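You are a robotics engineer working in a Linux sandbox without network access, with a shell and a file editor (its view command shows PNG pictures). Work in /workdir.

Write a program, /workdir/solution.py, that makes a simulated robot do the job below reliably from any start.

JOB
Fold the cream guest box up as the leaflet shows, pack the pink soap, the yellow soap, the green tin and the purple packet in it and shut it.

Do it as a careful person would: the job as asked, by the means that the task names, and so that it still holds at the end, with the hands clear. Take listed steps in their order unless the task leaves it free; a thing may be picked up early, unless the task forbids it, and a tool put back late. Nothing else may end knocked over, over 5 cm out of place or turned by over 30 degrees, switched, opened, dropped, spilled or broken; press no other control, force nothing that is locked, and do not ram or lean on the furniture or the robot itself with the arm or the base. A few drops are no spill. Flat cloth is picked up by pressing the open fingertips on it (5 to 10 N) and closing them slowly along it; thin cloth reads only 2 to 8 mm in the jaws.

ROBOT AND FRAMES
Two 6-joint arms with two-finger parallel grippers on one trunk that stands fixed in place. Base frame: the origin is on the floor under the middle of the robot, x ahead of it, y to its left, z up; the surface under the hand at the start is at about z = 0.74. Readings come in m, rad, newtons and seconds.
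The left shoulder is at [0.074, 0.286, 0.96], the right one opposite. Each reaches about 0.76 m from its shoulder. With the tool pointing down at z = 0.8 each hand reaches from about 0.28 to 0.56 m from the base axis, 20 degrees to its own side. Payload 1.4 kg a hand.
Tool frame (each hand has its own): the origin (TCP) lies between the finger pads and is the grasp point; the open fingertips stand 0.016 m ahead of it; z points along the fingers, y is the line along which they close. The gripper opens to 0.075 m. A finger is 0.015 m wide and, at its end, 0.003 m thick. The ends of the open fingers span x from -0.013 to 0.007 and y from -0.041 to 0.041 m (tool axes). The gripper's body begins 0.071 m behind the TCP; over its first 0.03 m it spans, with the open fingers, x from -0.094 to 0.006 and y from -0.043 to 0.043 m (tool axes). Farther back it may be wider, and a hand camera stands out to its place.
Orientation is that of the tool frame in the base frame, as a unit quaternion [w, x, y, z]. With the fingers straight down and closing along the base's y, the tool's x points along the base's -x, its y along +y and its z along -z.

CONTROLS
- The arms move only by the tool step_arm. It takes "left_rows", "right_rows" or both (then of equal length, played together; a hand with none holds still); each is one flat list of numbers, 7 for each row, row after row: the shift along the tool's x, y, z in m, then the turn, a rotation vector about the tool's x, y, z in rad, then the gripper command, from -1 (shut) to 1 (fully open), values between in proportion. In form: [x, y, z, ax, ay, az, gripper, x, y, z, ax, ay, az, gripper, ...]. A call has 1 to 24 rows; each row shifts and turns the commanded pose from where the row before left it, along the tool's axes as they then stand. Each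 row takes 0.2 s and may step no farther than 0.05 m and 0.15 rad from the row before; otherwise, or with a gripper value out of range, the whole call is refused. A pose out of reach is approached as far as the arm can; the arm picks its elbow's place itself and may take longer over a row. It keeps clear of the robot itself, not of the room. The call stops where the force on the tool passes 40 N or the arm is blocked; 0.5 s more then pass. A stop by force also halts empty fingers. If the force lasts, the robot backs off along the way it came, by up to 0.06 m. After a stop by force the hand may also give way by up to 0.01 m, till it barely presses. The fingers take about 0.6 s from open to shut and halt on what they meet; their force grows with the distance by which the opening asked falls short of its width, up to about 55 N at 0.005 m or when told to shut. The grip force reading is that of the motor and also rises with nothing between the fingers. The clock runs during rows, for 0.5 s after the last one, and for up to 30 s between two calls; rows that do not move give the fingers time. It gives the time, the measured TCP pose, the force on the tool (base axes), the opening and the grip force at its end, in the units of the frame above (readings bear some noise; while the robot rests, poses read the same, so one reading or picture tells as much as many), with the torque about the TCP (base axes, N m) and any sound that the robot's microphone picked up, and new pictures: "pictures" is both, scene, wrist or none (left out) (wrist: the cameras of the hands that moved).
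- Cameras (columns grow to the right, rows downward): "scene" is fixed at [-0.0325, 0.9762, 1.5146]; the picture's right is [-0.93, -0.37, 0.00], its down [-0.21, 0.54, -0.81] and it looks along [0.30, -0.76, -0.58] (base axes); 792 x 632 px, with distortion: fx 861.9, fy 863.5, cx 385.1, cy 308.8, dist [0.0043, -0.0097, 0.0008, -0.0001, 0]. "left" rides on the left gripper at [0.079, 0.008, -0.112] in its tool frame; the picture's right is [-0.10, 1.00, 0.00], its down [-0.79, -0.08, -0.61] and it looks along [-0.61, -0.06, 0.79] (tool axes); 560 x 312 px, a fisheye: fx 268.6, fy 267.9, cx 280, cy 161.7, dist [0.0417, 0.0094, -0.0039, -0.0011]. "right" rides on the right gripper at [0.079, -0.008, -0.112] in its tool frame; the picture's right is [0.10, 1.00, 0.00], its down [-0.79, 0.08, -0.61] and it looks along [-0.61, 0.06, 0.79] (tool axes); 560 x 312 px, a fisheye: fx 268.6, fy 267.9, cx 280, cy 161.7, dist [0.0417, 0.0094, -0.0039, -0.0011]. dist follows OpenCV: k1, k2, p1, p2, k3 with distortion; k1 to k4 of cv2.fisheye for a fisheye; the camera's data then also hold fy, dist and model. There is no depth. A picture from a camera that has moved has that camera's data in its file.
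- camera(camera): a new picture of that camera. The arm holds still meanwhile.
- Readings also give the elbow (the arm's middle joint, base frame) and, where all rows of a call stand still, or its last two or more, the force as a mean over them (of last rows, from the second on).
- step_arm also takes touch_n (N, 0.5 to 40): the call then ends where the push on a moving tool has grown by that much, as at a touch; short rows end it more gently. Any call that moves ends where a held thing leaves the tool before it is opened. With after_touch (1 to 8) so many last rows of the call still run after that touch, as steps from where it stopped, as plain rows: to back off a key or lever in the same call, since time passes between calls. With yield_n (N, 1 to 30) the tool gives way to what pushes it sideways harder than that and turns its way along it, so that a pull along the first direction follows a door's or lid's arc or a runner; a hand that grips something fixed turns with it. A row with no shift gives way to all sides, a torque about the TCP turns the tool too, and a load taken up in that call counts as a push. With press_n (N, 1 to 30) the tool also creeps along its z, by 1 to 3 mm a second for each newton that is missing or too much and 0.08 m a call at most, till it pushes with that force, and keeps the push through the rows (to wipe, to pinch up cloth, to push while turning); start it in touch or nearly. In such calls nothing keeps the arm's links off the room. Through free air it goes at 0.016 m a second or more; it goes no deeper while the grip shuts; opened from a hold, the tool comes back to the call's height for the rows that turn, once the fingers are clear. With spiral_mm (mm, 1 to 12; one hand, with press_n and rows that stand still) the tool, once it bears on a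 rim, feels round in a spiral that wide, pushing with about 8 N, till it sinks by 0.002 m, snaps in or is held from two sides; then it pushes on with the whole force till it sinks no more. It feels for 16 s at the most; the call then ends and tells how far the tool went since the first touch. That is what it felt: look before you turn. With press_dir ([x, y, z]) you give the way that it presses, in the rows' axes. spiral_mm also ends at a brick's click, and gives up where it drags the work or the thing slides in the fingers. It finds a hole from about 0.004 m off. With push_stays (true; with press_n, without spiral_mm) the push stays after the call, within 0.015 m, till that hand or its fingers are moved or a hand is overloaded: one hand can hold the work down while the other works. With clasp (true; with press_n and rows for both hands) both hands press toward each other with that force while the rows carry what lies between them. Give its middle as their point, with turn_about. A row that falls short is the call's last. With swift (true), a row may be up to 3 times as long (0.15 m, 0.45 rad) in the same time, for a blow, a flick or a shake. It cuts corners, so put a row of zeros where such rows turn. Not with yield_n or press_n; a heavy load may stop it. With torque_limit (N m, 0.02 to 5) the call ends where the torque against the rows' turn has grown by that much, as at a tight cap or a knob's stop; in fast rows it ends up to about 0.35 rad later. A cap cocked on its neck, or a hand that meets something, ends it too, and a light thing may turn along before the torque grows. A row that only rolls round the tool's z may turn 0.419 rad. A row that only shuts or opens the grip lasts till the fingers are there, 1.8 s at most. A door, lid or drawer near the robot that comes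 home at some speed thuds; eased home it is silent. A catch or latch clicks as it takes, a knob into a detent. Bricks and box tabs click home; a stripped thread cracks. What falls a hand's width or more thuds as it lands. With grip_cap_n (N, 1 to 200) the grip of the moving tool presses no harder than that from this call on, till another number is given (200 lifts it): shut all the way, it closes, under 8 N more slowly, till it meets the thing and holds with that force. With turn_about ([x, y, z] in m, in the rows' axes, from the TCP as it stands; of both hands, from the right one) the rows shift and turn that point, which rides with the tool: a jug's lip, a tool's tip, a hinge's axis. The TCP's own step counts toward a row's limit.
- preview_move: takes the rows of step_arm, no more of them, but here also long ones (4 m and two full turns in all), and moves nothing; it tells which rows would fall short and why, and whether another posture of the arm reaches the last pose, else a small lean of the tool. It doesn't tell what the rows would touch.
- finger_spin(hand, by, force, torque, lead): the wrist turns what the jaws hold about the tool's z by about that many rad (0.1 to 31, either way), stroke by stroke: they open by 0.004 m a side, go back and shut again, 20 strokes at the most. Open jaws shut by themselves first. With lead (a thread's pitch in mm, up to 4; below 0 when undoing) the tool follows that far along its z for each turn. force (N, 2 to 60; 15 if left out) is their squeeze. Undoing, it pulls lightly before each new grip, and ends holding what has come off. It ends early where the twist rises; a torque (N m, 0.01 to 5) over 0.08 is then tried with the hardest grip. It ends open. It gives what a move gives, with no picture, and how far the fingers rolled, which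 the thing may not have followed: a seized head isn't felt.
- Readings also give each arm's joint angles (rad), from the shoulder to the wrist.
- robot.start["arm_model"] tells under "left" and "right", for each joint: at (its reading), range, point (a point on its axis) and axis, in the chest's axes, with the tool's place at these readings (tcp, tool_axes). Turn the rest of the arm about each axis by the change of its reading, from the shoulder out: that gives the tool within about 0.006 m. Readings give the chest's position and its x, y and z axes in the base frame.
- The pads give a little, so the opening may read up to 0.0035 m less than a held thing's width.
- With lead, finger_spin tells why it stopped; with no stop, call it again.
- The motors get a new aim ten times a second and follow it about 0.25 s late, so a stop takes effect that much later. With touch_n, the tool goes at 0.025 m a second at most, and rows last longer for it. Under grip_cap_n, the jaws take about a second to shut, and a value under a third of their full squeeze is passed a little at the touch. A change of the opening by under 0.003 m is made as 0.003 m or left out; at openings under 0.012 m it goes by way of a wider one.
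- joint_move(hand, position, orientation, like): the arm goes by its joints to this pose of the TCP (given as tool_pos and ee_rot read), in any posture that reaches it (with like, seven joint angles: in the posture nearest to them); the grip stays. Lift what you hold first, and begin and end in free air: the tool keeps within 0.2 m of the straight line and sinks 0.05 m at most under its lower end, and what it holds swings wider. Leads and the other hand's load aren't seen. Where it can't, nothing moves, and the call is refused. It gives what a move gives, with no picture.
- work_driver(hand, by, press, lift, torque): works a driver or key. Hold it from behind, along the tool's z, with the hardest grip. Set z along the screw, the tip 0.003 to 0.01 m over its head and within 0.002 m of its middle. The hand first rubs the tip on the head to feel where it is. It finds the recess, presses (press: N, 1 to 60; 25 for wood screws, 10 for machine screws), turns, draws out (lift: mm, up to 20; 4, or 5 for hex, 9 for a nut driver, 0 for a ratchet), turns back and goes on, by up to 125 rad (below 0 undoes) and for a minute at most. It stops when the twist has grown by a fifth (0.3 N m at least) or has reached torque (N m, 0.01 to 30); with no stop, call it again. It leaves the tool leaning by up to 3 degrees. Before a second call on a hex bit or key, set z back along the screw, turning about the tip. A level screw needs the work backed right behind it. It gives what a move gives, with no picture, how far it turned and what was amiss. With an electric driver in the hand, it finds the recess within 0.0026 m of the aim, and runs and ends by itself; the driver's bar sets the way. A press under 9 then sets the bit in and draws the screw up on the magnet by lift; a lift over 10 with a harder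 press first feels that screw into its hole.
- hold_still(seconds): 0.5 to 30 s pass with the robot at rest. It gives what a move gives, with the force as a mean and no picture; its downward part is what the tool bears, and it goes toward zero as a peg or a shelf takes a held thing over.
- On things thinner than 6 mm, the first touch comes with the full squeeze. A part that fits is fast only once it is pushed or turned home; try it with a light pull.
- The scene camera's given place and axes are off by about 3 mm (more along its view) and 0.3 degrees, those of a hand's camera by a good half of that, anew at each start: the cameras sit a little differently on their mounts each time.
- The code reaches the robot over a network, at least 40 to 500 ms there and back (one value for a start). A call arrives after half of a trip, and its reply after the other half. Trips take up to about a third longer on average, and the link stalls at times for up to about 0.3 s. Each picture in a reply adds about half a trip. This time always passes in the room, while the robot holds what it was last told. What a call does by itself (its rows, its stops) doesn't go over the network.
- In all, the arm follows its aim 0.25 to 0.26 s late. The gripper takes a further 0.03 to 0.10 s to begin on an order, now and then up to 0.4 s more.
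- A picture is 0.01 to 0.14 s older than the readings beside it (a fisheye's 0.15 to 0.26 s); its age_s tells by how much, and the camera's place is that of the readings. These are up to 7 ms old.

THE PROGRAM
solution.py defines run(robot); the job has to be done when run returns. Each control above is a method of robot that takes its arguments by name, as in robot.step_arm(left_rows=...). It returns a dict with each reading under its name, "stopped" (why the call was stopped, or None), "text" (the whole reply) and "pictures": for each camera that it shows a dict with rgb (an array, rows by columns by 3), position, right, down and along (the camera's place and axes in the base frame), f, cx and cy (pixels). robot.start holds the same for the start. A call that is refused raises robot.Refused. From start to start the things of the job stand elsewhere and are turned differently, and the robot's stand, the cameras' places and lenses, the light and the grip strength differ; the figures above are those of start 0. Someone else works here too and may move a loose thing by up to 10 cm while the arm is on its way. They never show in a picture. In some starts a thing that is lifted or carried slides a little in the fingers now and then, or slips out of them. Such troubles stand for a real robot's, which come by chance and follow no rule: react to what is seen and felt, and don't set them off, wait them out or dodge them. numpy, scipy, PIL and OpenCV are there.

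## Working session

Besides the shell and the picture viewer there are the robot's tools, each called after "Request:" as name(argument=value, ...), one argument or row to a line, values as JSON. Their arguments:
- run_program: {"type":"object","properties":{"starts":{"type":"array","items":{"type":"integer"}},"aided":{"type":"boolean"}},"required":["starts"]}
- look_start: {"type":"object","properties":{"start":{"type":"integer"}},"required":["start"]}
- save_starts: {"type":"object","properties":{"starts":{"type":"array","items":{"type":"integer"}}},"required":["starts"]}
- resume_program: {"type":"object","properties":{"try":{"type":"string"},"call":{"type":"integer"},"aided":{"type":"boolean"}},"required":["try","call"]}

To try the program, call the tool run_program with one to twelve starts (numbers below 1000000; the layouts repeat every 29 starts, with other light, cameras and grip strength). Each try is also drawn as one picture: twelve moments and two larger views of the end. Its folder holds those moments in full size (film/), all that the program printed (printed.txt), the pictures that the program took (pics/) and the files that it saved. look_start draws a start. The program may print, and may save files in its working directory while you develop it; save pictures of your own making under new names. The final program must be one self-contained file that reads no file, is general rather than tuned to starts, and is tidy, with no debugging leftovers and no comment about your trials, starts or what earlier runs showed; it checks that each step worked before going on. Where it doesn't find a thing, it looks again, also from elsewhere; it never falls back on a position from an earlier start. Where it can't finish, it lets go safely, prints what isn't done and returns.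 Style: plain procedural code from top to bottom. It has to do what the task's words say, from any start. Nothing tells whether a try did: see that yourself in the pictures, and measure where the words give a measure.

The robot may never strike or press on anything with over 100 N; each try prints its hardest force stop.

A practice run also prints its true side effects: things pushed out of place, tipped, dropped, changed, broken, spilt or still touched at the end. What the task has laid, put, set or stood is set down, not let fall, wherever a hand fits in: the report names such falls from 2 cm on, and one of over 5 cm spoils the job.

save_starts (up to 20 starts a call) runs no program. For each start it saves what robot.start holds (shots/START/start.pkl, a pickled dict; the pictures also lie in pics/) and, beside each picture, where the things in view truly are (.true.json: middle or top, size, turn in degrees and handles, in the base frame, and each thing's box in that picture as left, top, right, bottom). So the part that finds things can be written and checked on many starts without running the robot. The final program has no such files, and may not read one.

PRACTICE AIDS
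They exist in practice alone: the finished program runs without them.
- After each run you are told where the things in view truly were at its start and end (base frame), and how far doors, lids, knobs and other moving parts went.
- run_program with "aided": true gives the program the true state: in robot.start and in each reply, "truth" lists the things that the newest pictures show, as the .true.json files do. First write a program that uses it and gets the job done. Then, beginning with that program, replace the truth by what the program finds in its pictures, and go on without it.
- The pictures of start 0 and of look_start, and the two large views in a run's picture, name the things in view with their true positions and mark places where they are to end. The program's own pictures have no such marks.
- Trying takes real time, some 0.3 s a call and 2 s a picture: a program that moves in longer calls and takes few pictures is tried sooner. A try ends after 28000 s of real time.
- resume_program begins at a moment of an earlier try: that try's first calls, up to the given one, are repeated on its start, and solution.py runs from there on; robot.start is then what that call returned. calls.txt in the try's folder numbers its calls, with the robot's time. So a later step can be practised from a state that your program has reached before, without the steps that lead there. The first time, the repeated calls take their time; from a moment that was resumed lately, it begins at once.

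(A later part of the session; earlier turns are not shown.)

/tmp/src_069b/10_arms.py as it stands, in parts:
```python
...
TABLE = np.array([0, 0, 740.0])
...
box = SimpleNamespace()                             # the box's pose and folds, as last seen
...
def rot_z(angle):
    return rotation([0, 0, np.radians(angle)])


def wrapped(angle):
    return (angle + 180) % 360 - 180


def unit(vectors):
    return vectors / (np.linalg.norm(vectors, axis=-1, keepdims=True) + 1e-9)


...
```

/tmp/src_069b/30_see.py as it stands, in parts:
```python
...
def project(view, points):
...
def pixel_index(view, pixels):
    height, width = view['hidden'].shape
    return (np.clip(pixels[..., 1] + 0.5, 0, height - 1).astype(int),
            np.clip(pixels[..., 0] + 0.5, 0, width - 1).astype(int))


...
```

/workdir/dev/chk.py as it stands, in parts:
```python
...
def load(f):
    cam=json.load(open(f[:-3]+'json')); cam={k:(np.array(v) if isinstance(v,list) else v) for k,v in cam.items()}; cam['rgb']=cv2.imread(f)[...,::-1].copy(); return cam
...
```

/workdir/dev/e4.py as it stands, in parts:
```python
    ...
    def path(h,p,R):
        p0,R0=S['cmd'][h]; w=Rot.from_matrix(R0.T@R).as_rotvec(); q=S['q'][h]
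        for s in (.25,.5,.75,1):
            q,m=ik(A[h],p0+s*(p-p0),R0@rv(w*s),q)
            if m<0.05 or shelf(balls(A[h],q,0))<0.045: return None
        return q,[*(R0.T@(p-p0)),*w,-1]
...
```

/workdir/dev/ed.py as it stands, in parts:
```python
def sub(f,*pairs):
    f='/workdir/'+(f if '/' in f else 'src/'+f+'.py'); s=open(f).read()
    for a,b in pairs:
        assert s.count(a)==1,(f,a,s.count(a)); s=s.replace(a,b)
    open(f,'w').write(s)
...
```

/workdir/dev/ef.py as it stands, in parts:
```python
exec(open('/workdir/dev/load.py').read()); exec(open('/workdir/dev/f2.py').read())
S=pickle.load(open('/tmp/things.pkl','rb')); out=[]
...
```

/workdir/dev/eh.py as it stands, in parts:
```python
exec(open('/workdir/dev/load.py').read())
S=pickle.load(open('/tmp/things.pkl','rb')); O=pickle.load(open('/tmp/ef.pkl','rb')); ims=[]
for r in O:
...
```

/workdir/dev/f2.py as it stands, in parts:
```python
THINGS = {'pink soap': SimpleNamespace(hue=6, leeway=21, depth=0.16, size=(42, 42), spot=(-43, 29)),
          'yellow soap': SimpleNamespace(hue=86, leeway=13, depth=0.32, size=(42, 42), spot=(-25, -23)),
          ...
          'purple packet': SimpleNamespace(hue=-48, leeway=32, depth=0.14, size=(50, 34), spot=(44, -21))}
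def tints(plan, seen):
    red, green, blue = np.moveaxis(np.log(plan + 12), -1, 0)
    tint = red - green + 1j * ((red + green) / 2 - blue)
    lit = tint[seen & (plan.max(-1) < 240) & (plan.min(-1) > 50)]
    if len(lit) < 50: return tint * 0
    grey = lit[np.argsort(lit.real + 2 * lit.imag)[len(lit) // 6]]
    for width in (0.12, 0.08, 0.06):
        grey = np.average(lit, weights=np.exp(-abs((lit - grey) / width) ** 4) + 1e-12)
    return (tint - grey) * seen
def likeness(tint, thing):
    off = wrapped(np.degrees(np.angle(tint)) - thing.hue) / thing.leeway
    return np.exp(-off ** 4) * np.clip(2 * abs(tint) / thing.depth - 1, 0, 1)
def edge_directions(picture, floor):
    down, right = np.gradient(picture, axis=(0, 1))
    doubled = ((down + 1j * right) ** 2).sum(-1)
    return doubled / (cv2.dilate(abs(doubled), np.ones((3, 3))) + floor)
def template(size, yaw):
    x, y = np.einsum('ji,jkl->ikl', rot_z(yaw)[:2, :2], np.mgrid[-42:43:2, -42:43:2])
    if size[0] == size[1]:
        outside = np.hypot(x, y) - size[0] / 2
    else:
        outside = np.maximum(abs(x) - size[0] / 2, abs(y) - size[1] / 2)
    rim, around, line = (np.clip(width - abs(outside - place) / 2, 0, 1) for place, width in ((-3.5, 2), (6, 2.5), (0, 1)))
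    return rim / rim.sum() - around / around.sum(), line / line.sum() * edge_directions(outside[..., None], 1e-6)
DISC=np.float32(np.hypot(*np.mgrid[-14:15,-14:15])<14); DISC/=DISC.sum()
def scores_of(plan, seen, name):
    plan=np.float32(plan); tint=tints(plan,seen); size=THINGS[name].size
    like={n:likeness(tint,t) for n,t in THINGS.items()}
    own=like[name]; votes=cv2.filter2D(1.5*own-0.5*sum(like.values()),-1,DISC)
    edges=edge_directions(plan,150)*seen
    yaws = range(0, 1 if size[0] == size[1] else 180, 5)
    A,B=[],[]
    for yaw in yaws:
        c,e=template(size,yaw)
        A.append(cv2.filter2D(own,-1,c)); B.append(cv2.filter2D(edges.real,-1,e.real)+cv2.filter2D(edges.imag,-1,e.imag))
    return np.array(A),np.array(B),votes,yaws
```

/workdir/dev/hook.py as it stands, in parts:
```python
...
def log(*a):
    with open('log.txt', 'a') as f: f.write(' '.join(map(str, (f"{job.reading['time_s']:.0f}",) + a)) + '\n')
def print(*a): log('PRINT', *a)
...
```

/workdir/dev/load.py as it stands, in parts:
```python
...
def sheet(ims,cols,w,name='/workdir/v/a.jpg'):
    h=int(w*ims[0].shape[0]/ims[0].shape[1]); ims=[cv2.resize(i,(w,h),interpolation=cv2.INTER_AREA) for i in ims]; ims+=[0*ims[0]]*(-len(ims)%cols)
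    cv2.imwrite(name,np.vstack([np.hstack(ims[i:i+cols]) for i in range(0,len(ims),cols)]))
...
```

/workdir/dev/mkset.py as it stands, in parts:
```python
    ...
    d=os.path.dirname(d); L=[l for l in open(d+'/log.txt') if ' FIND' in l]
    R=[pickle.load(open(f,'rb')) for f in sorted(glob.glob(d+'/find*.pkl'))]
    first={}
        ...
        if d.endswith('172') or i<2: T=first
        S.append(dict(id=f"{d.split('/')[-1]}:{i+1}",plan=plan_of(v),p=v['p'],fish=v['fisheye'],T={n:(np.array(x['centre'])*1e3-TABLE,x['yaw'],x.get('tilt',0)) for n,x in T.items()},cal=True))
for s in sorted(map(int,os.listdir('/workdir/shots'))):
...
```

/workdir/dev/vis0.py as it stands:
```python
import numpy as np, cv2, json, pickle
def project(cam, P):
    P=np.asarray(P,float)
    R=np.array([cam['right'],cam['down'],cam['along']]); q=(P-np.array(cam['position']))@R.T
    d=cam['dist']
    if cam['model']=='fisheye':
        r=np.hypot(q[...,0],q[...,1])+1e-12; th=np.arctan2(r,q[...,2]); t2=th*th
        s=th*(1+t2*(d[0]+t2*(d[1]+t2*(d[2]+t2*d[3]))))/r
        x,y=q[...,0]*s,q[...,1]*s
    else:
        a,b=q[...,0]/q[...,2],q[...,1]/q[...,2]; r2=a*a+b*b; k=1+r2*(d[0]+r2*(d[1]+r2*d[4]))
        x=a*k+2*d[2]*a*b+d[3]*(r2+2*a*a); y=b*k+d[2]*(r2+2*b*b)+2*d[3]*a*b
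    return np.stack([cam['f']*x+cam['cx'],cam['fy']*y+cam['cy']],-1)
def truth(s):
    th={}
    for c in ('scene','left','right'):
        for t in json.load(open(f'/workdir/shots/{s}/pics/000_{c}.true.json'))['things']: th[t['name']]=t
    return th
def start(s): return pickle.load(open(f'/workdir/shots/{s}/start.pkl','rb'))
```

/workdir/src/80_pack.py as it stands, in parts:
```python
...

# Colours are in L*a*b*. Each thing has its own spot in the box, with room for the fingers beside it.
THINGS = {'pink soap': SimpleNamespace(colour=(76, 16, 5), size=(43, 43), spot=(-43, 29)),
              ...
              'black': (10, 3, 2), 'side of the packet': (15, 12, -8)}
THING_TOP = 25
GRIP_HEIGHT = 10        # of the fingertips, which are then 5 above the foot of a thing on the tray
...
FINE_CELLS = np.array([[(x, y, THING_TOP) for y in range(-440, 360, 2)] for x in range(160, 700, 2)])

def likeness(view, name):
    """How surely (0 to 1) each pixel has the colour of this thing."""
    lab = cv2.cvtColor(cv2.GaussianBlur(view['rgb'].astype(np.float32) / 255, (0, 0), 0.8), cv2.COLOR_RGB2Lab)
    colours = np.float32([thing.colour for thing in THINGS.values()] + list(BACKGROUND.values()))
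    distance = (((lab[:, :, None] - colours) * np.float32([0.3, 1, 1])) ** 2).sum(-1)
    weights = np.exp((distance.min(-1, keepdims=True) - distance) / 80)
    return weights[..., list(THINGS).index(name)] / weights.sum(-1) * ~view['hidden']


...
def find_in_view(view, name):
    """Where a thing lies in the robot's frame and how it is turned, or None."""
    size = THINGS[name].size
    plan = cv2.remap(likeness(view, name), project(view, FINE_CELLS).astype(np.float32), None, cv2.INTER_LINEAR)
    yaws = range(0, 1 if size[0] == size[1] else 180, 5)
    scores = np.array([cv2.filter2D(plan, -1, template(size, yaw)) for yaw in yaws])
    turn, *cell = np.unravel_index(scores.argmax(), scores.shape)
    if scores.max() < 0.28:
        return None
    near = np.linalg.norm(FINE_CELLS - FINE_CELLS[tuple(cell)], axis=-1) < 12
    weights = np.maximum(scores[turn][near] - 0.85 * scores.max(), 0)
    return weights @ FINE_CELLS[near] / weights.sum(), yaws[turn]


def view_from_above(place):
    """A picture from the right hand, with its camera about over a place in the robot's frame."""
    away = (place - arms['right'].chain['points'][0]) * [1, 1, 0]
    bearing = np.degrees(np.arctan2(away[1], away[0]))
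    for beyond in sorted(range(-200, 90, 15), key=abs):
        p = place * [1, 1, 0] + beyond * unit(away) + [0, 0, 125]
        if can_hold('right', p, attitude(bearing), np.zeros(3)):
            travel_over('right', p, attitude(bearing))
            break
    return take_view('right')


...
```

View /workdir/v/a.jpg

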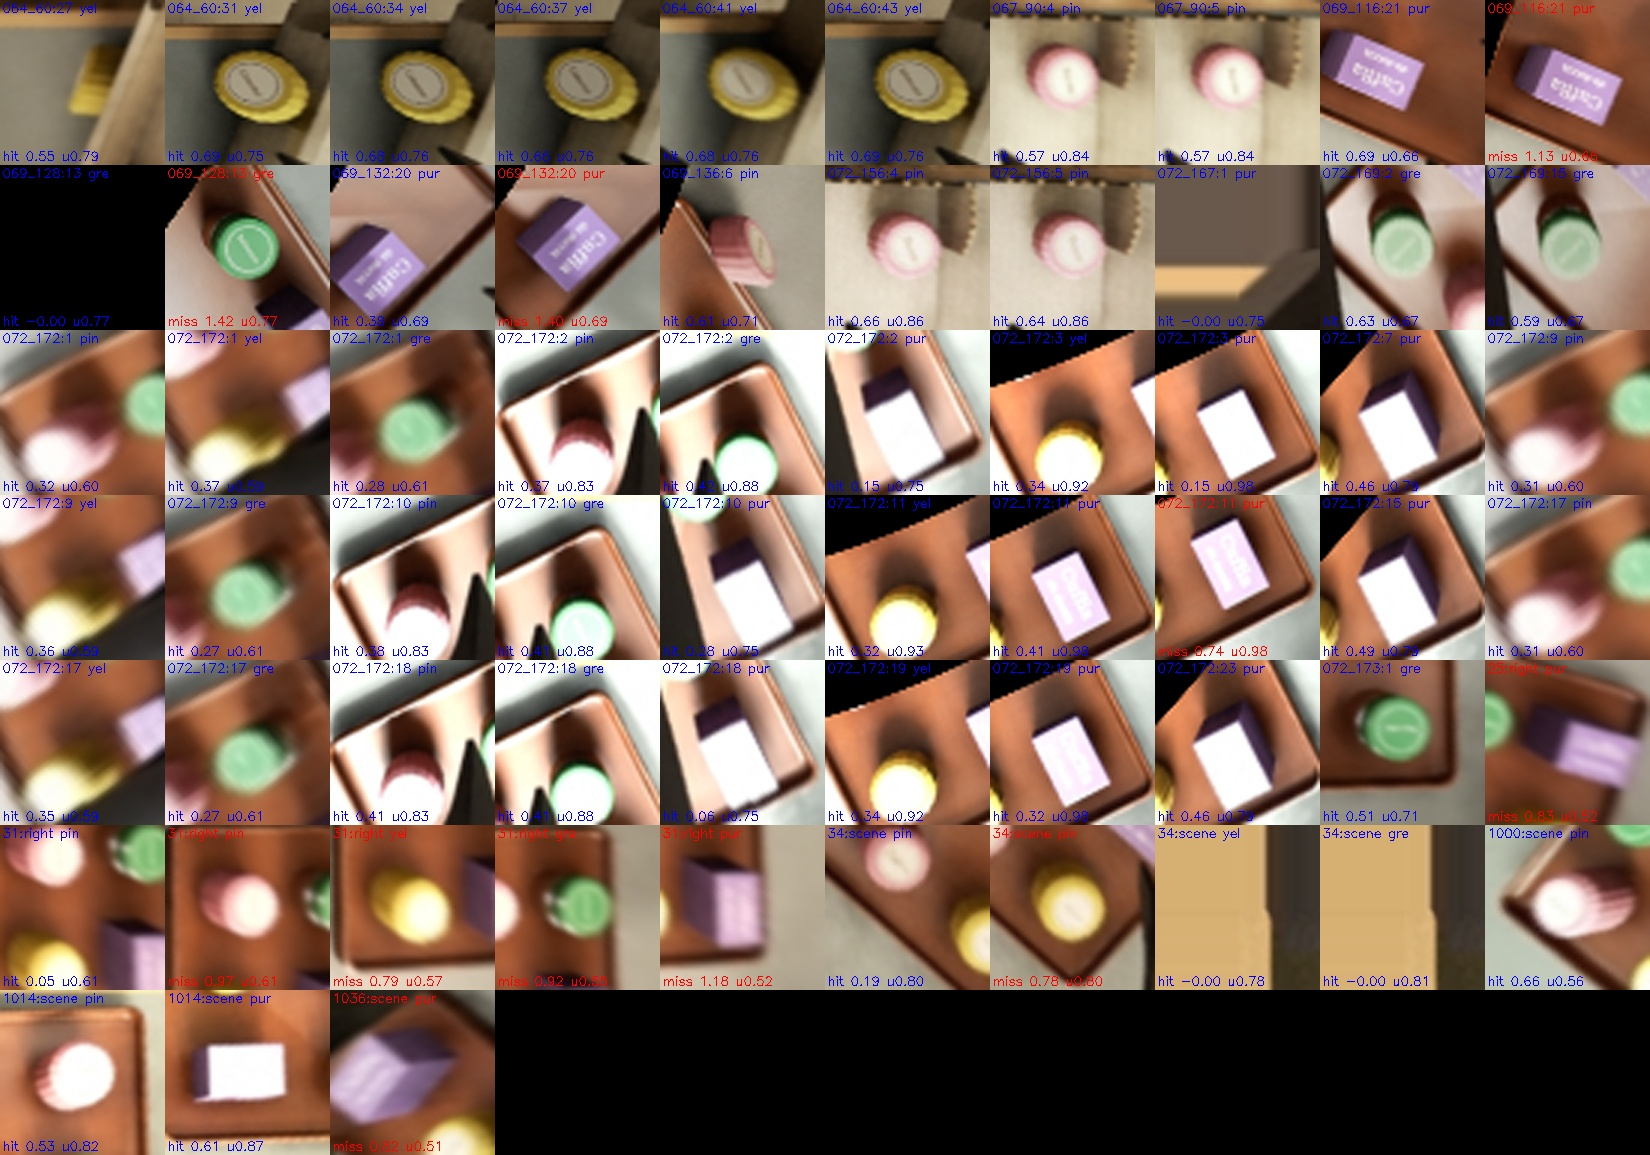

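```bash
cd /workdir; export OMP_NUM_THREADS=1 OPENBLAS_NUM_THREADS=1; cat > dev/ei.py <<'E'
exec(open('/workdir/dev/load.py').read()); exec(open('/workdir/dev/f2.py').read().replace("    return (tint - grey)","    G.append(grey)\n    return (tint - grey)"))
S=pickle.load(open('/tmp/things.pkl','rb')); import itertools
G=[]; C=[]
for s in S:
    if s['cal'] and s['fish']: n=len(G); tints(np.float32(s['plan'][0]),s['plan'][1]); C.append((s['id'],G[-1]))
for k,g in itertools.groupby(C,lambda x:x[0].split(':')[0]):
    g=list(g); c=np.array([x[1] for x in g]); m=np.median(c.real)+1j*np.median(c.imag); o=[f"{i.split(':')[1]}:{x-m:.2f}" for i,x in g if abs(x-m)>.05]
    if o: print(k,f'{m:.2f}',*o)
for s in S:
    if s['id'] in('067_start90:4','072_start156:4','072_start171:4','072_start167:3'):
        t=tints(np.float32(s['plan'][0]),s['plan'][1]); p=s['T']['pink soap'][0]; d=np.linalg.norm((FINE_CELLS-p)[...,:2],axis=-1); k=t[(d<24)]; k=k[abs(np.angle(k))<.7]
        print(s['id'],G[-1],len(k),np.percentile(np.degrees(np.angle(k)),[10,30,50,70,90]),100*np.percentile(abs(k),[10,30,50,70,90]))
E
python3 dev/ei.py
```

```text
067_start90 -0.01+0.06j 4:0.02+0.06j 5:0.02+0.06j
067_start97 -0.05+0.02j 5:0.02+0.06j 6:0.03+0.06j
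069_start136 0.05+0.14j 17:0.11-0.17j
069_start139 0.03+0.10j 15:-0.01-0.05j
067_start90:4 (0.00995486+0.11631188j) 148 [-23.9 -13.5  -3.5  13.2  33.1] [ 3.3  8.1 12.2 16.1 31.8]
072_start156:4 (0.033345725+0.1324701j) 219 [-33.6 -22.8  -4.   18.2  29.7] [11.1 13.5 17.7 32.2 51.7]
072_start167:3 (0.1422312+0.23970503j) 265 [-11.9   0.    0.    9.3  23.2] [ 0.   0.  16.1 26.6 54. ]
072_start171:4 (0.047562953+0.15465246j) 253 [13.2 15.5 17.8 21.2 32.6] [15.4 28.3 37.3 41.4 48.3]
```

```bash
cd /workdir; export OMP_NUM_THREADS=1 OPENBLAS_NUM_THREADS=1; cat dev/ed.py; python3 - <<'E'
s=open('src/80_pack.py').read()
a=s.index('# Colours are in L*a*b*'); b=s.index('THING_TOP = 25')
s=s[:a]+'''# A thing's tint has about this hue (degrees) and at least this depth. Each has its own spot in the box.
THINGS = {'pink soap': SimpleNamespace(hue=4, leeway=23, depth=0.13, size=(43, 43), spot=(-43, 29)),
          'yellow soap': SimpleNamespace(hue=86, leeway=13, depth=0.3, size=(43, 43), spot=(-25, -23)),
          'green tin': SimpleNamespace(hue=165, leeway=35, depth=0.16, size=(42, 42), spot=(15, 29)),
          'purple packet': SimpleNamespace(hue=-50, leeway=30, depth=0.13, size=(50, 34), spot=(44, -21))}
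'''+s[b:]
a=s.index('def likeness('); b=s.index('def view_from_above')
s=s[:a]+'''def tints(plan, seen):
    """Each cell's colour as a complex number (red over green, yellow over blue); the grey table's is zero."""
    red, green, blue = np.moveaxis(np.log(plan + 12), -1, 0)
    tint = red - green + 1j * ((red + green) / 2 - blue)
    lit = np.r_[tint[seen & (plan.max(-1) < 240) & (plan.min(-1) > 50)], 0]
    grey = lit[np.argsort(lit.real + 2 * lit.imag)[len(lit) // 6]]       # card and wood are warmer
    for width in (0.12, 0.08, 0.06):
        grey = np.average(lit, weights=np.exp(-abs((lit - grey) / width) ** 4) + 1e-12)
    return (tint - grey * np.clip((255 - plan.min(-1)) / 70, 0, 1)) * seen


def likeness(tint, thing):
    """How surely (0 to 1) each cell has the colour of this thing."""
    off_hue = wrapped(np.degrees(np.angle(tint)) - thing.hue) / thing.leeway
    return np.float32(np.exp(-off_hue ** 4) * np.clip(2 * abs(tint) / thing.depth - 1, 0, 1))


def edge_directions(picture, floor):
    """The edges of a picture as complex numbers with twice their angle, and of size 1 where they are clear."""
    down, right = np.gradient(picture, axis=(0, 1))
    doubled = ((down + 1j * right) ** 2).sum(-1)
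    return doubled / (cv2.dilate(abs(doubled), np.ones((3, 3))) + floor)


def templates(size, yaw):
    """A thing seen from above: its colour along its rim, round a label, but not outside; and its outline."""
    x, y = np.einsum('ji,jkl->ikl', rot_z(yaw)[:2, :2], np.mgrid[-42:43:2, -42:43:2])
    if size[0] == size[1]:
        outside = np.hypot(x, y) - size[0] / 2
    else:
        outside = np.maximum(abs(x) - size[0] / 2, abs(y) - size[1] / 2)
    rim, line, around = (np.clip(width - abs(outside - place) / 2, 0, 1)
                         for place, width in ((-3.5, 2), (-0.5, 1), (6, 2.5)))
    return rim / rim.sum() - around / around.sum(), line / line.sum() * edge_directions(outside[..., None], 1e-6)


def find_in_view(view, name):
    """Where a thing lies in the robot's frame and how it is turned, or None."""
    pixels = project(view, FINE_CELLS).astype(np.float32)
    plan = np.float32(cv2.remap(cv2.GaussianBlur(view['rgb'], (0, 0), 0.7), pixels, None, cv2.INTER_LINEAR))
    seen = ~view['hidden'][pixel_index(view, pixels)]
    tint, edges, size = tints(plan, seen), edge_directions(plan, 150) * seen, THINGS[name].size
    colours = {other: likeness(tint, thing) for other, thing in THINGS.items()}
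    or_glare = np.maximum(colours[name], np.clip((plan.min(-1) - 200) / 50, 0, 0.8))
    yaws, scores = range(0, 1 if size[0] == size[1] else 180, 5), []
    for yaw in yaws:
        face, outline = templates(size, yaw)
        scores.append(np.maximum(cv2.filter2D(colours[name], -1, face), cv2.filter2D(or_glare, -1, face))
                      + cv2.filter2D(edges.real, -1, outline.real) + cv2.filter2D(edges.imag, -1, outline.imag))
    own_share = cv2.blur(1.5 * colours[name] - 0.5 * sum(colours.values()), (29, 29))
    scores = np.array(scores) * np.clip(own_share / 0.03, 0, 1)        # in glare only the sides have colour
    turn, *cell = np.unravel_index(scores.argmax(), scores.shape)
    if scores.max() < 0.6:
        return None
    near = np.linalg.norm(FINE_CELLS - FINE_CELLS[tuple(cell)], axis=-1) < 12
    weights = np.maximum(scores[turn][near] - 0.8 * scores.max(), 0)
    return weights @ FINE_CELLS[near] / weights.sum(), yaws[turn]


'''+s[b:]
open('src/80_pack.py','w').write(s)
E
cat > dev/ef.py <<'E'
exec(open('/workdir/dev/load.py').read())
s=open('/workdir/src/80_pack.py').read().replace('scores.max() < 0.6','scores.max() <= 0').replace('/ weights.sum(), yaws[turn]','/ weights.sum(), yaws[turn], scores.max()'); exec(s)
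def one(d):
    out=[]; R=[pickle.load(open(f,'rb')) for f in sorted(glob.glob(d+'/find*.pkl'))]
    for i,(v,name,res,t) in enumerate(R):
        T={name:t} if t else {}
        if d.endswith('072_start172'): T={n:dict(centre=[c[0]+.022,c[1]+.003,.756],yaw=27,tilt=0) for n,c in zip(THINGS,([.355,-.293],[.43,-.256],[.321,-.225],[.396,-.188]))}
        for n,t in T.items():
            p=np.array(t['centre'])*1e3-TABLE; r=find_in_view(v,n)
            vis=1-v['hidden'][pixel_index(v,project(v,p+np.array([(x,y,10) for x in(-20,0,20) for y in(-20,0,20)])))].mean()
            out.append(dict(id=f"{d.split('/')[-1]}:{i+1}",n=n,vis=vis,up=unit(v['p']-p)[2],fish=v['fisheye'],r=r,old=res if n==name else None,p=p,yaw=t['yaw'],tilt=t.get('tilt',0)))
    return out
import multiprocessing
ds=[os.path.dirname(d) for d in sorted(glob.glob(f'/workdir/runs/{sys.argv[1]}/find01.pkl'))]
O=sum(multiprocessing.Pool(2).map(one,ds,1),[]); pickle.dump(O,open('/tmp/ef.pkl','wb'))
E
cat > dev/eg.py <<'E'
exec(open('/workdir/dev/load.py').read())
np.set_printoptions(precision=2); O=pickle.load(open('/tmp/ef.pkl','rb')); ims=[]
for r in O:
    r['s']=r['r'][2] if r['r'] else 0; r['ok']=bool(r['r']) and np.linalg.norm((r['r'][0]-r['p'])[:2])<32
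for lab,f in (('top',lambda r:r['fish'] and r['up']>.92),('obl',lambda r:r['fish'] and .6<r['up']<=.92),('scene',lambda r:not r['fish'])):
    for n in THINGS:
        R=[r for r in O if r['n']==n and f(r)]; H=[r['s'] for r in R if r['ok'] and r['vis']>.95]; M=[r['s'] for r in R if not r['ok']]+[0]
        Dv=[np.linalg.norm(r['r'][0]-r['old'][0]) for r in R if r['ok'] and r['old']]+[0]
        print(lab,n[:4],len(H),np.percentile(H+[9],[0,2,10,50]),'miss',len(M),np.percentile(M,[50,90,100]),'vs old',np.percentile(Dv,[50,90,98]))
for r in O:
    if r['ok'] and r['vis']>.95 and r['s']<.8 and r['up']>.58 or not r['ok'] and (r['s']>.5 or r['vis']>.95 and r['up']>.7):
        d,n=r['id'].split(':'); v=pickle.load(open(f'/workdir/runs/{d}/find{int(n):02d}.pkl','rb'))[0]; c=r['r'][0] if r['s']>.5 else r['p']
        g=np.array([[(c[0]+x,c[1]+y,25) for y in np.linspace(-55,55,165)] for x in np.linspace(-55,55,165)])
        im=cv2.remap(v['rgb'][...,::-1].copy(),project(v,g).astype(np.float32),None,1)
        for j,t in enumerate((r['id'].replace('start','')+' '+r['n'][:3],f"{r['s']:.2f} u{r['up']:.2f}")): cv2.putText(im,t,(2,12+148*j),0,.42,(255,0,0) if r['ok'] else (0,0,255),1)
        ims.append(im)
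print(len(ims)); sheet(ims[:60],10,150)
E
time python3 dev/ef.py '*'; python3 dev/eg.py
```

```text
def sub(f,*pairs):
    f='/workdir/'+(f if '/' in f else 'src/'+f+'.py'); s=open(f).read()
    for a,b in pairs:
        assert s.count(a)==1,(f,a,s.count(a)); s=s.replace(a,b)
    open(f,'w').write(s)
def redef(f,name,text):
    import re
    f='/workdir/'+(f if '/' in f else 'src/'+f+'.py'); s=open(f).read(); i=s.index('\ndef '+name+'(')+1; m=re.compile(r'\n\n\n(?=\S)|\n*\Z').search(s,i)
    open(f,'w').write(s[:i]+text.strip('\n')+s[m.start():] if text else s[:i-3]+s[m.start():])
top pink 28 [0.99 1.18 1.43 1.57] miss 7 [0.04 0.63 0.71] vs old [0.56 0.98 1.59]
top yell 41 [1.21 1.25 1.4  1.51] miss 5 [0.   0.03 0.04] vs old [0.34 0.66 0.9 ]
top gree 35 [1.49 1.49 1.54 1.61] miss 4 [0. 0. 0.] vs old [0.5  0.71 0.88]
top purp 31 [0.18 0.82 1.44 1.52] miss 4 [0. 0. 0.] vs old [0.17 0.34 0.48]
obl pink 152 [0.64 0.96 1.12 1.32] miss 16 [0.16 0.61 0.66] vs old [  1.26   1.98 106.42]
obl yell 87 [0.76 0.77 0.79 1.33] miss 19 [0.06 0.46 0.48] vs old [ 0.58  2.55 12.88]
obl gree 105 [0.75 1.29 1.37 1.43] miss 18 [0.   0.03 1.51] vs old [0.53 1.03 2.09]
obl purp 103 [0.03 0.31 1.28 1.47] miss 12 [0.   0.   1.37] vs old [0.42 0.78 0.97]
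scene pink 23 [0.92 0.93 0.96 1.33] miss 18 [0.09 0.2  0.23] vs old [0.85 1.57 1.64]
scene yell 16 [0.55 0.72 1.1  1.24] miss 16 [0.18 0.33 0.6 ] vs old [ 0.69  3.7  13.45]
scene gree 13 [1.22 1.23 1.24 1.57] miss 16 [0. 0. 0.] vs old [0.85 1.81 2.23]
scene purp 13 [1.16 1.2  1.31 1.42] miss 12 [0.   0.07 0.44] vs old [0.87 2.   2.17]
28
real	2m10.725s
user	3m46.246s
sys	0m4.235s
```

View /workdir/v/a.jpg

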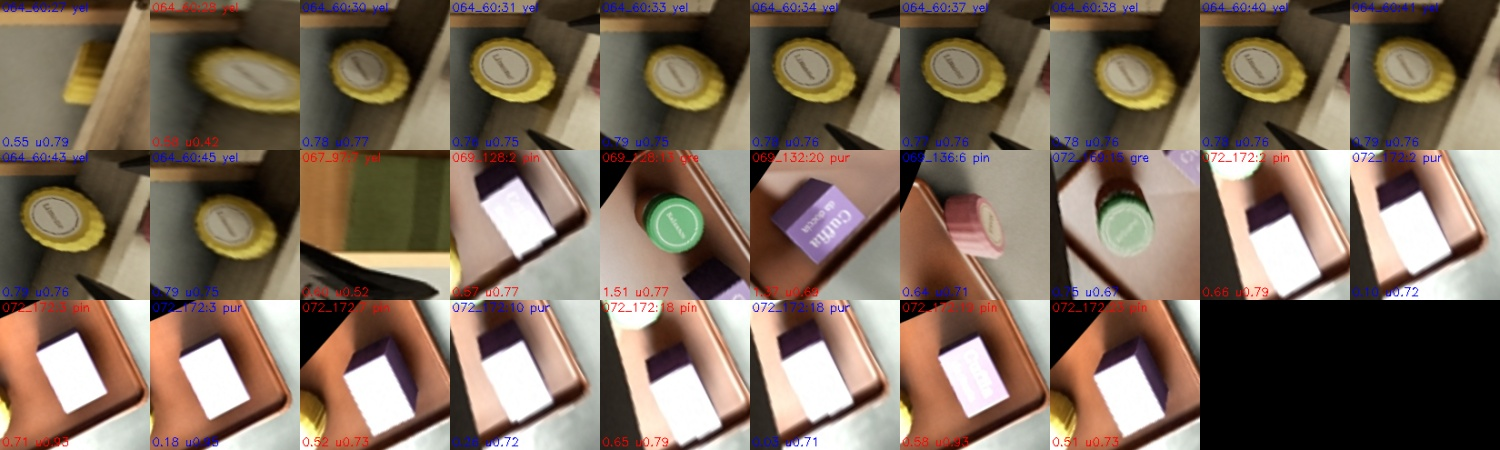

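```bash
cd /workdir; export OMP_NUM_THREADS=1 OPENBLAS_NUM_THREADS=1; python3 - <<'E'
exec(open('dev/ed.py').read())
sub('80_pack',('''        scores.append(np.maximum(cv2.filter2D(colours[name], -1, face), cv2.filter2D(or_glare, -1, face))
                      + cv2.filter2D(edges.real, -1, outline.real) + cv2.filter2D(edges.imag, -1, outline.imag))
    own_share = cv2.blur(1.5 * colours[name] - 0.5 * sum(colours.values()), (29, 29))
    scores = np.array(scores) * np.clip(own_share / 0.03, 0, 1) ''','''        shape = cv2.filter2D(edges.real, -1, outline.real) + cv2.filter2D(edges.imag, -1, outline.imag)
        in_glare = cv2.filter2D(or_glare, -1, face) * np.clip(4 * shape - 1, 0, 1)
        scores.append(shape + np.maximum(cv2.filter2D(colours[name], -1, face), in_glare))
    own_share = cv2.blur(1.3 * colours[name] - 0.3 * sum(colours.values()), (31, 31))
    scores = np.array(scores) * np.clip(own_share / 0.02, 0, 1) '''),('hue=-50, leeway=30','hue=-46, leeway=33'))
E
time python3 dev/ef.py '*'; python3 dev/eg.py
```

```text
top pink 28 [0.99 1.18 1.43 1.57] miss 7 [0.05 0.3  0.31] vs old [0.49 0.98 1.61]
top yell 41 [1.21 1.25 1.4  1.51] miss 5 [0.   0.04 0.07] vs old [0.34 0.66 0.9 ]
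top gree 35 [1.49 1.49 1.54 1.61] miss 4 [0. 0. 0.] vs old [0.5  0.71 0.88]
top purp 31 [1.16 1.17 1.44 1.51] miss 4 [0. 0. 0.] vs old [0.19 0.32 0.44]
obl pink 152 [0.64 0.93 1.12 1.31] miss 17 [0.18 0.51 0.54] vs old [  1.24   2.03 106.42]
obl yell 87 [0.76 0.77 0.79 1.33] miss 20 [0.12 0.47 0.54] vs old [ 0.55  2.55 12.9 ]
obl gree 105 [0.75 1.29 1.37 1.43] miss 18 [0.   0.05 1.51] vs old [0.53 1.03 2.09]
obl purp 103 [0.7  0.99 1.25 1.45] miss 12 [0.   0.   1.34] vs old [0.43 0.82 1.31]
scene pink 23 [0.92 0.93 0.94 1.33] miss 18 [0.18 0.24 0.27] vs old [0.79 1.57 1.64]
scene yell 16 [0.55 0.72 1.1  1.24] miss 16 [0.22 0.33 0.6 ] vs old [ 0.7   3.96 13.85]
scene gree 13 [1.22 1.23 1.24 1.57] miss 16 [0. 0. 0.] vs old [0.85 1.81 2.23]
scene purp 13 [1.14 1.17 1.27 1.41] miss 12 [0.   0.09 0.45] vs old [1.02 2.21 2.51]
22
real	2m14.548s
user	3m54.163s
sys	0m2.561s
```

View /workdir/v/a.jpg

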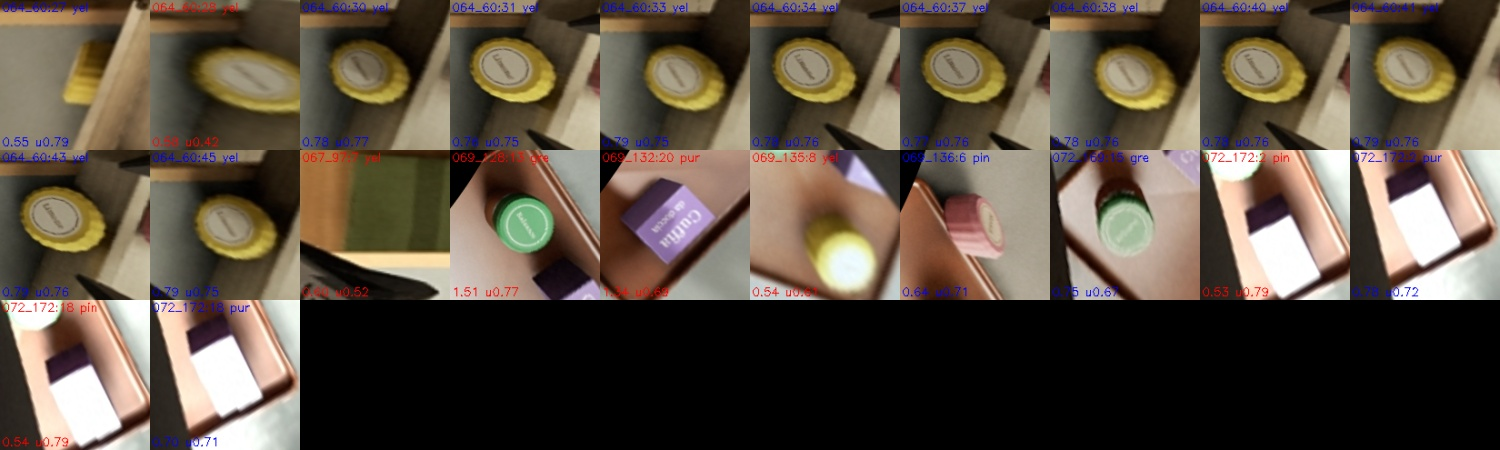

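```bash
cd /workdir; cat src/60_flaps.py; sed -n '/^def pin_front/,/^def fold_ears/p' src/70_fold.py
```

```text
# ---------------------------------------------------------------------------------- creasing flaps

# Folded card springs back by about two fifths, so a fold that has to stay upright is first bent far
# beyond. Each stage: fold, share of the free lean (inward below 0), opening, force, its dip.
SIDE_STAGES = [(136, -1, 10, 8.5, 50), (137, -0.4, 18, 8.5, 54), (138, 1, 24, 9, 60), (138, 1, 24, 9, 60),
               (141, 1, 24, 11, 68), (145, 1, 24, 14, 72)]
WING_STAGES = [(145, -1, 10, 9, 55), (154, -0.4, 18, 8, 66), (158, 0, 22, 7, 72), (158, 0, 22, 7, 72)]


def flap_of(name, hinge, outward, heading, length):
    """A panel whose hinge lies on the table, and the heading with which the left hand works on it."""
    direction = np.r_[cos_sin(outward), 0]
    return SimpleNamespace(name=name, hinge=np.r_[hinge, 0], outward=outward, direction=direction, heading=heading,
                           length=length, outer_finger=np.sign(attitude(heading)[:, 1] @ direction))


def side_flap(sign, heading=-90):
    return flap_of(SIDE[sign] + ' side', (86.5 * sign, 0), 90 - 90 * sign, heading, 39.3)


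def wing_flap(sign):
    return flap_of(SIDE[sign] + ' lid wing', (82.1 * sign, 178), 90 - 90 * sign, 90, 31.2)


FRONT_FLAP = flap_of('wall top', (-15, -105.6), -90, 0, 45.4)
LID_FLAP = flap_of('lid flap', (0, 228.7), 90, 0, 30.3)


def beside(flap, outward, height=CARD):
    return flap.hinge + outward * flap.direction + [0, 0, height]


def on_flap(flap, fold, radius, off=0):
    """A point of the folded flap, or off its outer face."""
    return beside(flap, *(radius * cos_sin(fold) + off * cos_sin(fold - 90) + [0, HALF]))


def leaning(flap, lean):
    return attitude(flap.heading, lean, flap.outward)


def free_lean(flap, p, wanted, pose):
    """As much of the wanted lean, outward or (below 0) inward, as the left arm can make at p."""
    if can_hold('left', p, leaning(flap, wanted), pose):
        return wanted
    lean = 0
    for share in (1 / 2, 1 / 4, 1 / 8, 1 / 16):
        if can_hold('left', p, leaning(flap, lean + share * wanted), pose):
            lean += share * wanted
    return lean


def look_at_flap(flap, low, high, mishaps=0):
    """See how far a flap is folded; after each mishap, look from another place."""
    look_from('left', beside(flap, (15, -20)[mishaps % 2], 95), leaning(flap, 0), any_fold(flap.name, low, high))


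def pin(hand, p, R, force):
    """Hold the box down with the shut fingers."""
    arms[hand].finger = 0
    rise(hand, 70)
    travel(hand, np.add(p, [0, 0, 65]), R, 0)
    move(hand, to(np.add(p, [0, 0, 10])), speed=25)
    move(hand, to(p), to(push=(0, 0, -3)), to(push=(0, 0, -force)), speed=5)
    arms[hand].pinning = p, R, force


def unpin(hand):
    """Fingertips that have dug into the card may cling to it: work them free, and see that the box stays."""
    def edges_in_place():
        in_sight, found = refine_box([take_view(hand)], box.pose, box.folds, {}, (5, 3, 2))[2:]
        return found / (in_sight + 1)

    arms[hand].pinning = None
    before, height = edges_in_place(), aimed_tip(hand)[0][2]
    move(hand, to(gap=14, push=(0, 0, -3)), WAIT, WAIT, WAIT)
    rise(hand, height + 14)
    for _ in range(3):
        move(hand, to(gap=0), WAIT, WAIT, to(gap=16), WAIT, WAIT)
        rise(hand, height + 34)
        if edges_in_place() > 0.6 * before:
            break
    rise(hand, height + 67)


def pinch_up(flap):
    """Lift a flat flap a little: press one fingertip behind its hinge, squeeze its edge with the other, roll."""
    def level(gap, roll=0):
        return leaning(flap, np.degrees(2.3 / gap) + roll)

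    def pressing(force):
        return -1.2 * flap.direction - [0, 0, force]

    arms['left'].finger = -flap.outer_finger
    gap, spot = flap.length + 4.5, beside(flap, -4.5)
    roll = free_lean(flap, spot, -34, box.pose)
    travel('left', beside(flap, -9.5, 62), level(gap + 10), gap + 10)
    move('left', to(beside(flap, -9.5, 11)), speed=25)
    move('left', to(beside(flap, -9.5)), to(push=(0, 0, -4)), WAIT, to(beside(flap, -6.5), level(gap + 4), gap + 4),
         to(spot, level(gap), gap, pressing(4)), WAIT, WAIT, to(push=pressing(26)), WAIT, speed=4)
    move('left', to(gap=gap - 4), WAIT, WAIT)
    move('left', to(R=level(gap, roll - 3), push=pressing(24)), turn=4)
    move('left', to(R=level(gap, roll + 17)))
    move('left', to(gap=gap + 8), WAIT, to(push=NO_PUSH), to(beside(flap, -4.5, 30)))


def felt_weight(hand):
    """The upward force on a hand."""
    return job.reading[hand + '_wrist_force'][2]


def feel_table(hand, spot):
    """Lower a fingertip onto the table; tell at what height it meets it."""
    for height in np.arange(1.5, -7, -2):
        move(hand, to(np.r_[spot[:2], height]), WAIT, speed=4)
        if felt_weight(hand) > 3.5:
            break
    return measured_tip(hand)[2] + 0.12 * max(0, felt_weight(hand))


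def scoop(hand, flap, fold, lean, R):
    """Slip the outer finger under a flap's raised edge and grip its faces; tell how far from the hinge."""
    def under(clear, height):
        return beside(flap, edge[0] + (height - edge[1]) * np.tan(np.radians(lean)) + clear, table + height)

    def shut(lifted):
        outward, height = flap.length * cos_sin(lifted) - bite * cos_sin(90 - lean)
        return to(beside(flap, outward, table + HALF + height), gap=0)

    arms[hand].finger = flap.outer_finger
    edge = flap.length * cos_sin(fold) + HALF * cos_sin(fold - 90) + [0, HALF]
    bite = np.clip((edge[1] - 1) / cos_sin(lean)[0], 4, 14)
    low, table = max(1, edge[1] - bite * cos_sin(lean)[0]), 0
    touching = 3 + max(8, bite / np.tan(np.radians(max(32, fold + lean))))
    travel(hand, under(8, edge[1] + 30), R, max(26, touching + 14))
    move(hand, to(under(8, low + 8)), speed=20)
    if low < 6:
        table = feel_table(hand, under(10, 0))
    for height in low + np.array([1.5, 3, 4.5]):
        move(hand, to(under(8, height)), WAIT, speed=5)
        lag = np.clip(table + height - measured_tip(hand)[2], -4, 2)
        move(hand, to(under(-3, height) + [0, 0, lag]), WAIT, speed=5)
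        if felt_weight(hand) < 6:
            break
    lag = np.clip(table + low - measured_tip(hand)[2], -5, 0)
    move(hand, to(aimed_tip(hand)[0] - lag * R[:, 2]), WAIT)
    move(hand, to(gap=touching), WAIT, shut((2 * fold + 90 - lean) / 3), WAIT, shut(90 - lean), WAIT, WAIT)
    check_grip(hand, flap.name)
    return flap.length - bite


def check_grip(hand, name):
    if not 0.6 < read_gap(hand) < 9:
        raise InterruptedError(f'the {name} is not between the fingers')


def turn_up(flap):
    """Take a slightly raised flap by its faces and turn it past upright."""
    def held(fold, force=0):
        return to(on_flap(flap, fold, radius), leaning(flap, 90 - fold), 0, (0, 0, -force))

    arms['left'].finger = flap.outer_finger
    lean = free_lean(flap, beside(flap, flap.length + 14, 25), 36, box.pose)
    beyond = -free_lean(flap, beside(flap, -15, 25), -20, box.pose)
    radius = scoop('left', flap, box.folds[flap.name], lean, leaning(flap, lean))
    move('left', *[held(fold, fold / 150) for fold in np.linspace(90 - lean, 90 + beyond, 9)[1:]], WAIT)
    move('left', held(90 + 0.6 * beyond), held(90 + 0.3 * beyond), held(90), to(beside(flap, 27, radius), gap=36),
         WAIT, to(beside(flap, 27, 58)))


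def stand_up(flap):
    """Raise a flap, in steps, till it stays about half way up."""
    if box.folds[flap.name] > 38:
        return
    least = 12      # from this fold on, a finger gets under the edge
    most, mishaps = 0 if box.folds[flap.name] == 0 else 34, 0
    for _ in range(16):
        look_at_flap(flap, 0, most, mishaps)
        fold = box.folds[flap.name]
        if min(fold, most) > 38:
            return
        check_pin()
        if fold < least:
            carefully('left', pinch_up, flap)
            least, most = 12, 34
        elif carefully('left', turn_up, flap):
            most = 72
        else:
            least, most, mishaps = min(least + 8, 28), 56, mishaps + 1
    raise RuntimeError(f'the {flap.name} did not come up')


def grip_upright(flap):
    """Grip a standing flap from above, so that it ends upright."""
    fold, radius = box.folds[flap.name], flap.length - 13
    arms['left'].finger = 0
    if fold < 65:
        lean = free_lean(flap, beside(flap, flap.length + 5, 45), 65 - fold, box.pose)
        radius = scoop('left', flap, fold, lean, leaning(flap, lean))
        move('left', to(on_flap(flap, 90, radius), leaning(flap, 0)))
        arms['left'].finger = 0
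    else:
        overhang = flap.length * cos_sin(fold)[0]
        travel('left', beside(flap, overhang / 2, 62), leaning(flap, 0), abs(overhang) + 26)
        move('left', WAIT, to(beside(flap, overhang / 2, radius)), to(on_flap(flap, 90, radius), gap=8), WAIT,
             to(gap=0), WAIT, WAIT, WAIT, speed=12)
    check_grip('left', flap.name)


def overbend(flap, stages, seconds):
    """Roll a standing flap inward in the grip, press it on down with the outer finger and let the crease set."""
    def stage(fold, share, gap, force, dip):
        along, down = force * cos_sin(dip)
        return to(on_flap(flap, fold, radius, HALF), leaning(flap, share * (inward if share < 0 else outward)), gap,
                  -along * flap.direction - [0, 0, down])

    grip_upright(flap)
    radius = min(flap.length - 7.5, measured_tip('left')[2] - HALF)
    arms['left'].finger = flap.outer_finger
    inward = -free_lean(flap, beside(flap, -15, 22), -35, box.pose)
    outward = free_lean(flap, beside(flap, -25, 15), 16, box.pose)
    move('left', *[stage(90 + s * inward, -s, 0, 3, 35 + s * inward) for s in np.linspace(0, 1, 4)], WAIT)
    move('left', stage(90 + inward, -1, 0, 6.5, inward + 4), *[stage(*row) for row in stages[:-2]])
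    if np.linalg.norm(measured_tip('left') - flap.hinge) < 0.45 * radius:
        raise InterruptedError(f'the finger slipped down the {flap.name}')
    move('left', *[stage(*row) for row in stages[-2:]], WAIT)
    hold_still(seconds)
    move('left', stage(135, stages[-1][1], 24, 4, 58), stage(115, 0, 24, 1.5, 40), stage(93, 0, 24, 0, 0),
         to(beside(flap, 11, radius)), to(beside(flap, 11, 60)))


def ease_back(flap):
    """Bend a flap that stays too far in a little outward again."""
    radius = flap.length - 14
    grip_upright(flap)
    move('left', to(on_flap(flap, 76, radius), leaning(flap, free_lean(flap, beside(flap, 6, radius), 14, box.pose))),
         WAIT, WAIT, to(on_flap(flap, 88, radius), leaning(flap, 0)), to(gap=24), WAIT, to(beside(flap, 0, 60)))


def set_upright(flap, span, stages, seconds):
    """Crease a standing flap till it stays upright by itself."""
    creased = mishaps = 0
    for tries in range(8):
        look_at_flap(flap, 10, 120 if tries else 76, mishaps)
        fold = box.folds[flap.name]
        if span[0] - tries / 2 <= fold <= span[1] + tries:
            return
        check_pin()
        top, share, gap, force, dip = stages[-1]
        harder = (top + 3 * creased, share, gap, force * (1 + 0.12 * creased), dip)
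        if fold > span[1]:
            mishaps += not carefully('left', ease_back, flap)
        elif fold < 30:
            stand_up(flap)
        elif carefully('left', overbend, flap, stages[:-1] + [harder], seconds):
            creased += 1
        else:
            mishaps += 1
    raise RuntimeError(f'the {flap.name} does not stay upright')
def pin_front(sign, near_enough):
    """Hold the flat front down with the right hand, away from the side that the left hand works on."""
    if sign < 0:
        hold_down('right', (70, -138, CARD), attitude(15, 48, -85), 14, near_enough)
    else:
        hold_down('right', (-28, -138, CARD), attitude(-15, 45, -105), 14, near_enough)


def fold_side(sign):
    pin_front(sign, 14)
    stand_up(side_flap(sign))
    set_upright(side_flap(sign), (84.5, 95), SIDE_STAGES, 14)


def twist_ear(sign, end, top):
    """Grip an ear from above and swing it inward about its upright hinge."""
    def held(fold, flip, above=0, off=0):
        along = np.array([-sign, end, 0]) * np.r_[cos_sin(fold)[::-1], 0]
        inward = np.array([-sign, -end, 0]) * np.r_[cos_sin(fold), 0]
        p = np.array([86.5 * sign, 63 * end, 21.5 + 1.5 * flip + above]) + (39 + 3 * flip - 2 * end) * along
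        return to(p - off * inward, np.c_[flip * along, np.cross([0, 0, -1], flip * along), [0, 0, -1]])

    def ease(flip):
        way = [held(fold, flip) for fold in np.linspace(start, top, 7)]
        q, least = best_posture('left', way[0]['p'], way[0]['R'], 10, box.pose)
        for point in way:
            q, margin = posture('left', point['p'], point['R'], 10, q, box.pose)
            least = min(least, margin)
        return least

    arms['left'].finger = 0
    name = ear_name(sign, end)
    start = max(8, box.folds[name])
    splay = 38 * cos_sin(box.folds[SIDE[sign] + ' side'])[0] * cos_sin(start)[0] + 0.6 * (start - box.folds[name])
    flip = max((-1, 1), key=ease)
    travel('left', **held(start, flip, 46, splay / 2), gap=abs(splay) + 24)
    move('left', held(start, flip, 31, splay / 2), WAIT, held(start, flip, off=splay / 2), WAIT,
         {**held(start, flip), **to(gap=8)}, WAIT, to(gap=0), WAIT, WAIT, WAIT, speed=12)
    check_grip('left', name)
    move('left', *[held(fold, flip) for fold in np.linspace(start, top, 11)[1:]], WAIT)
    hold_still(10)
    move('left', *[held(fold, flip) for fold in np.linspace(top, 85, 5)[1:]], to(gap=18), WAIT, WAIT,
         held(85, flip, 50))


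def ear_name(sign, end):
    return SIDE[sign] + (' front ear' if end < 0 else ' back ear')


def look_at_ears(sign, *choices):
    look_from('left', (50 * sign - 10, 0, 100), attitude(0), *choices)


def fold_ear(sign, end):
    name = ear_name(sign, end)
    for top in (147, 152, 156):
        check_pin()
        carefully('left', twist_ear, sign, end, top)
        look_at_ears(sign, any_fold(name, -40, 130))
        if box.folds[name] > 77:
            return
    raise RuntimeError(f'the {name} does not stay in')


def fold_ears(sign):
```

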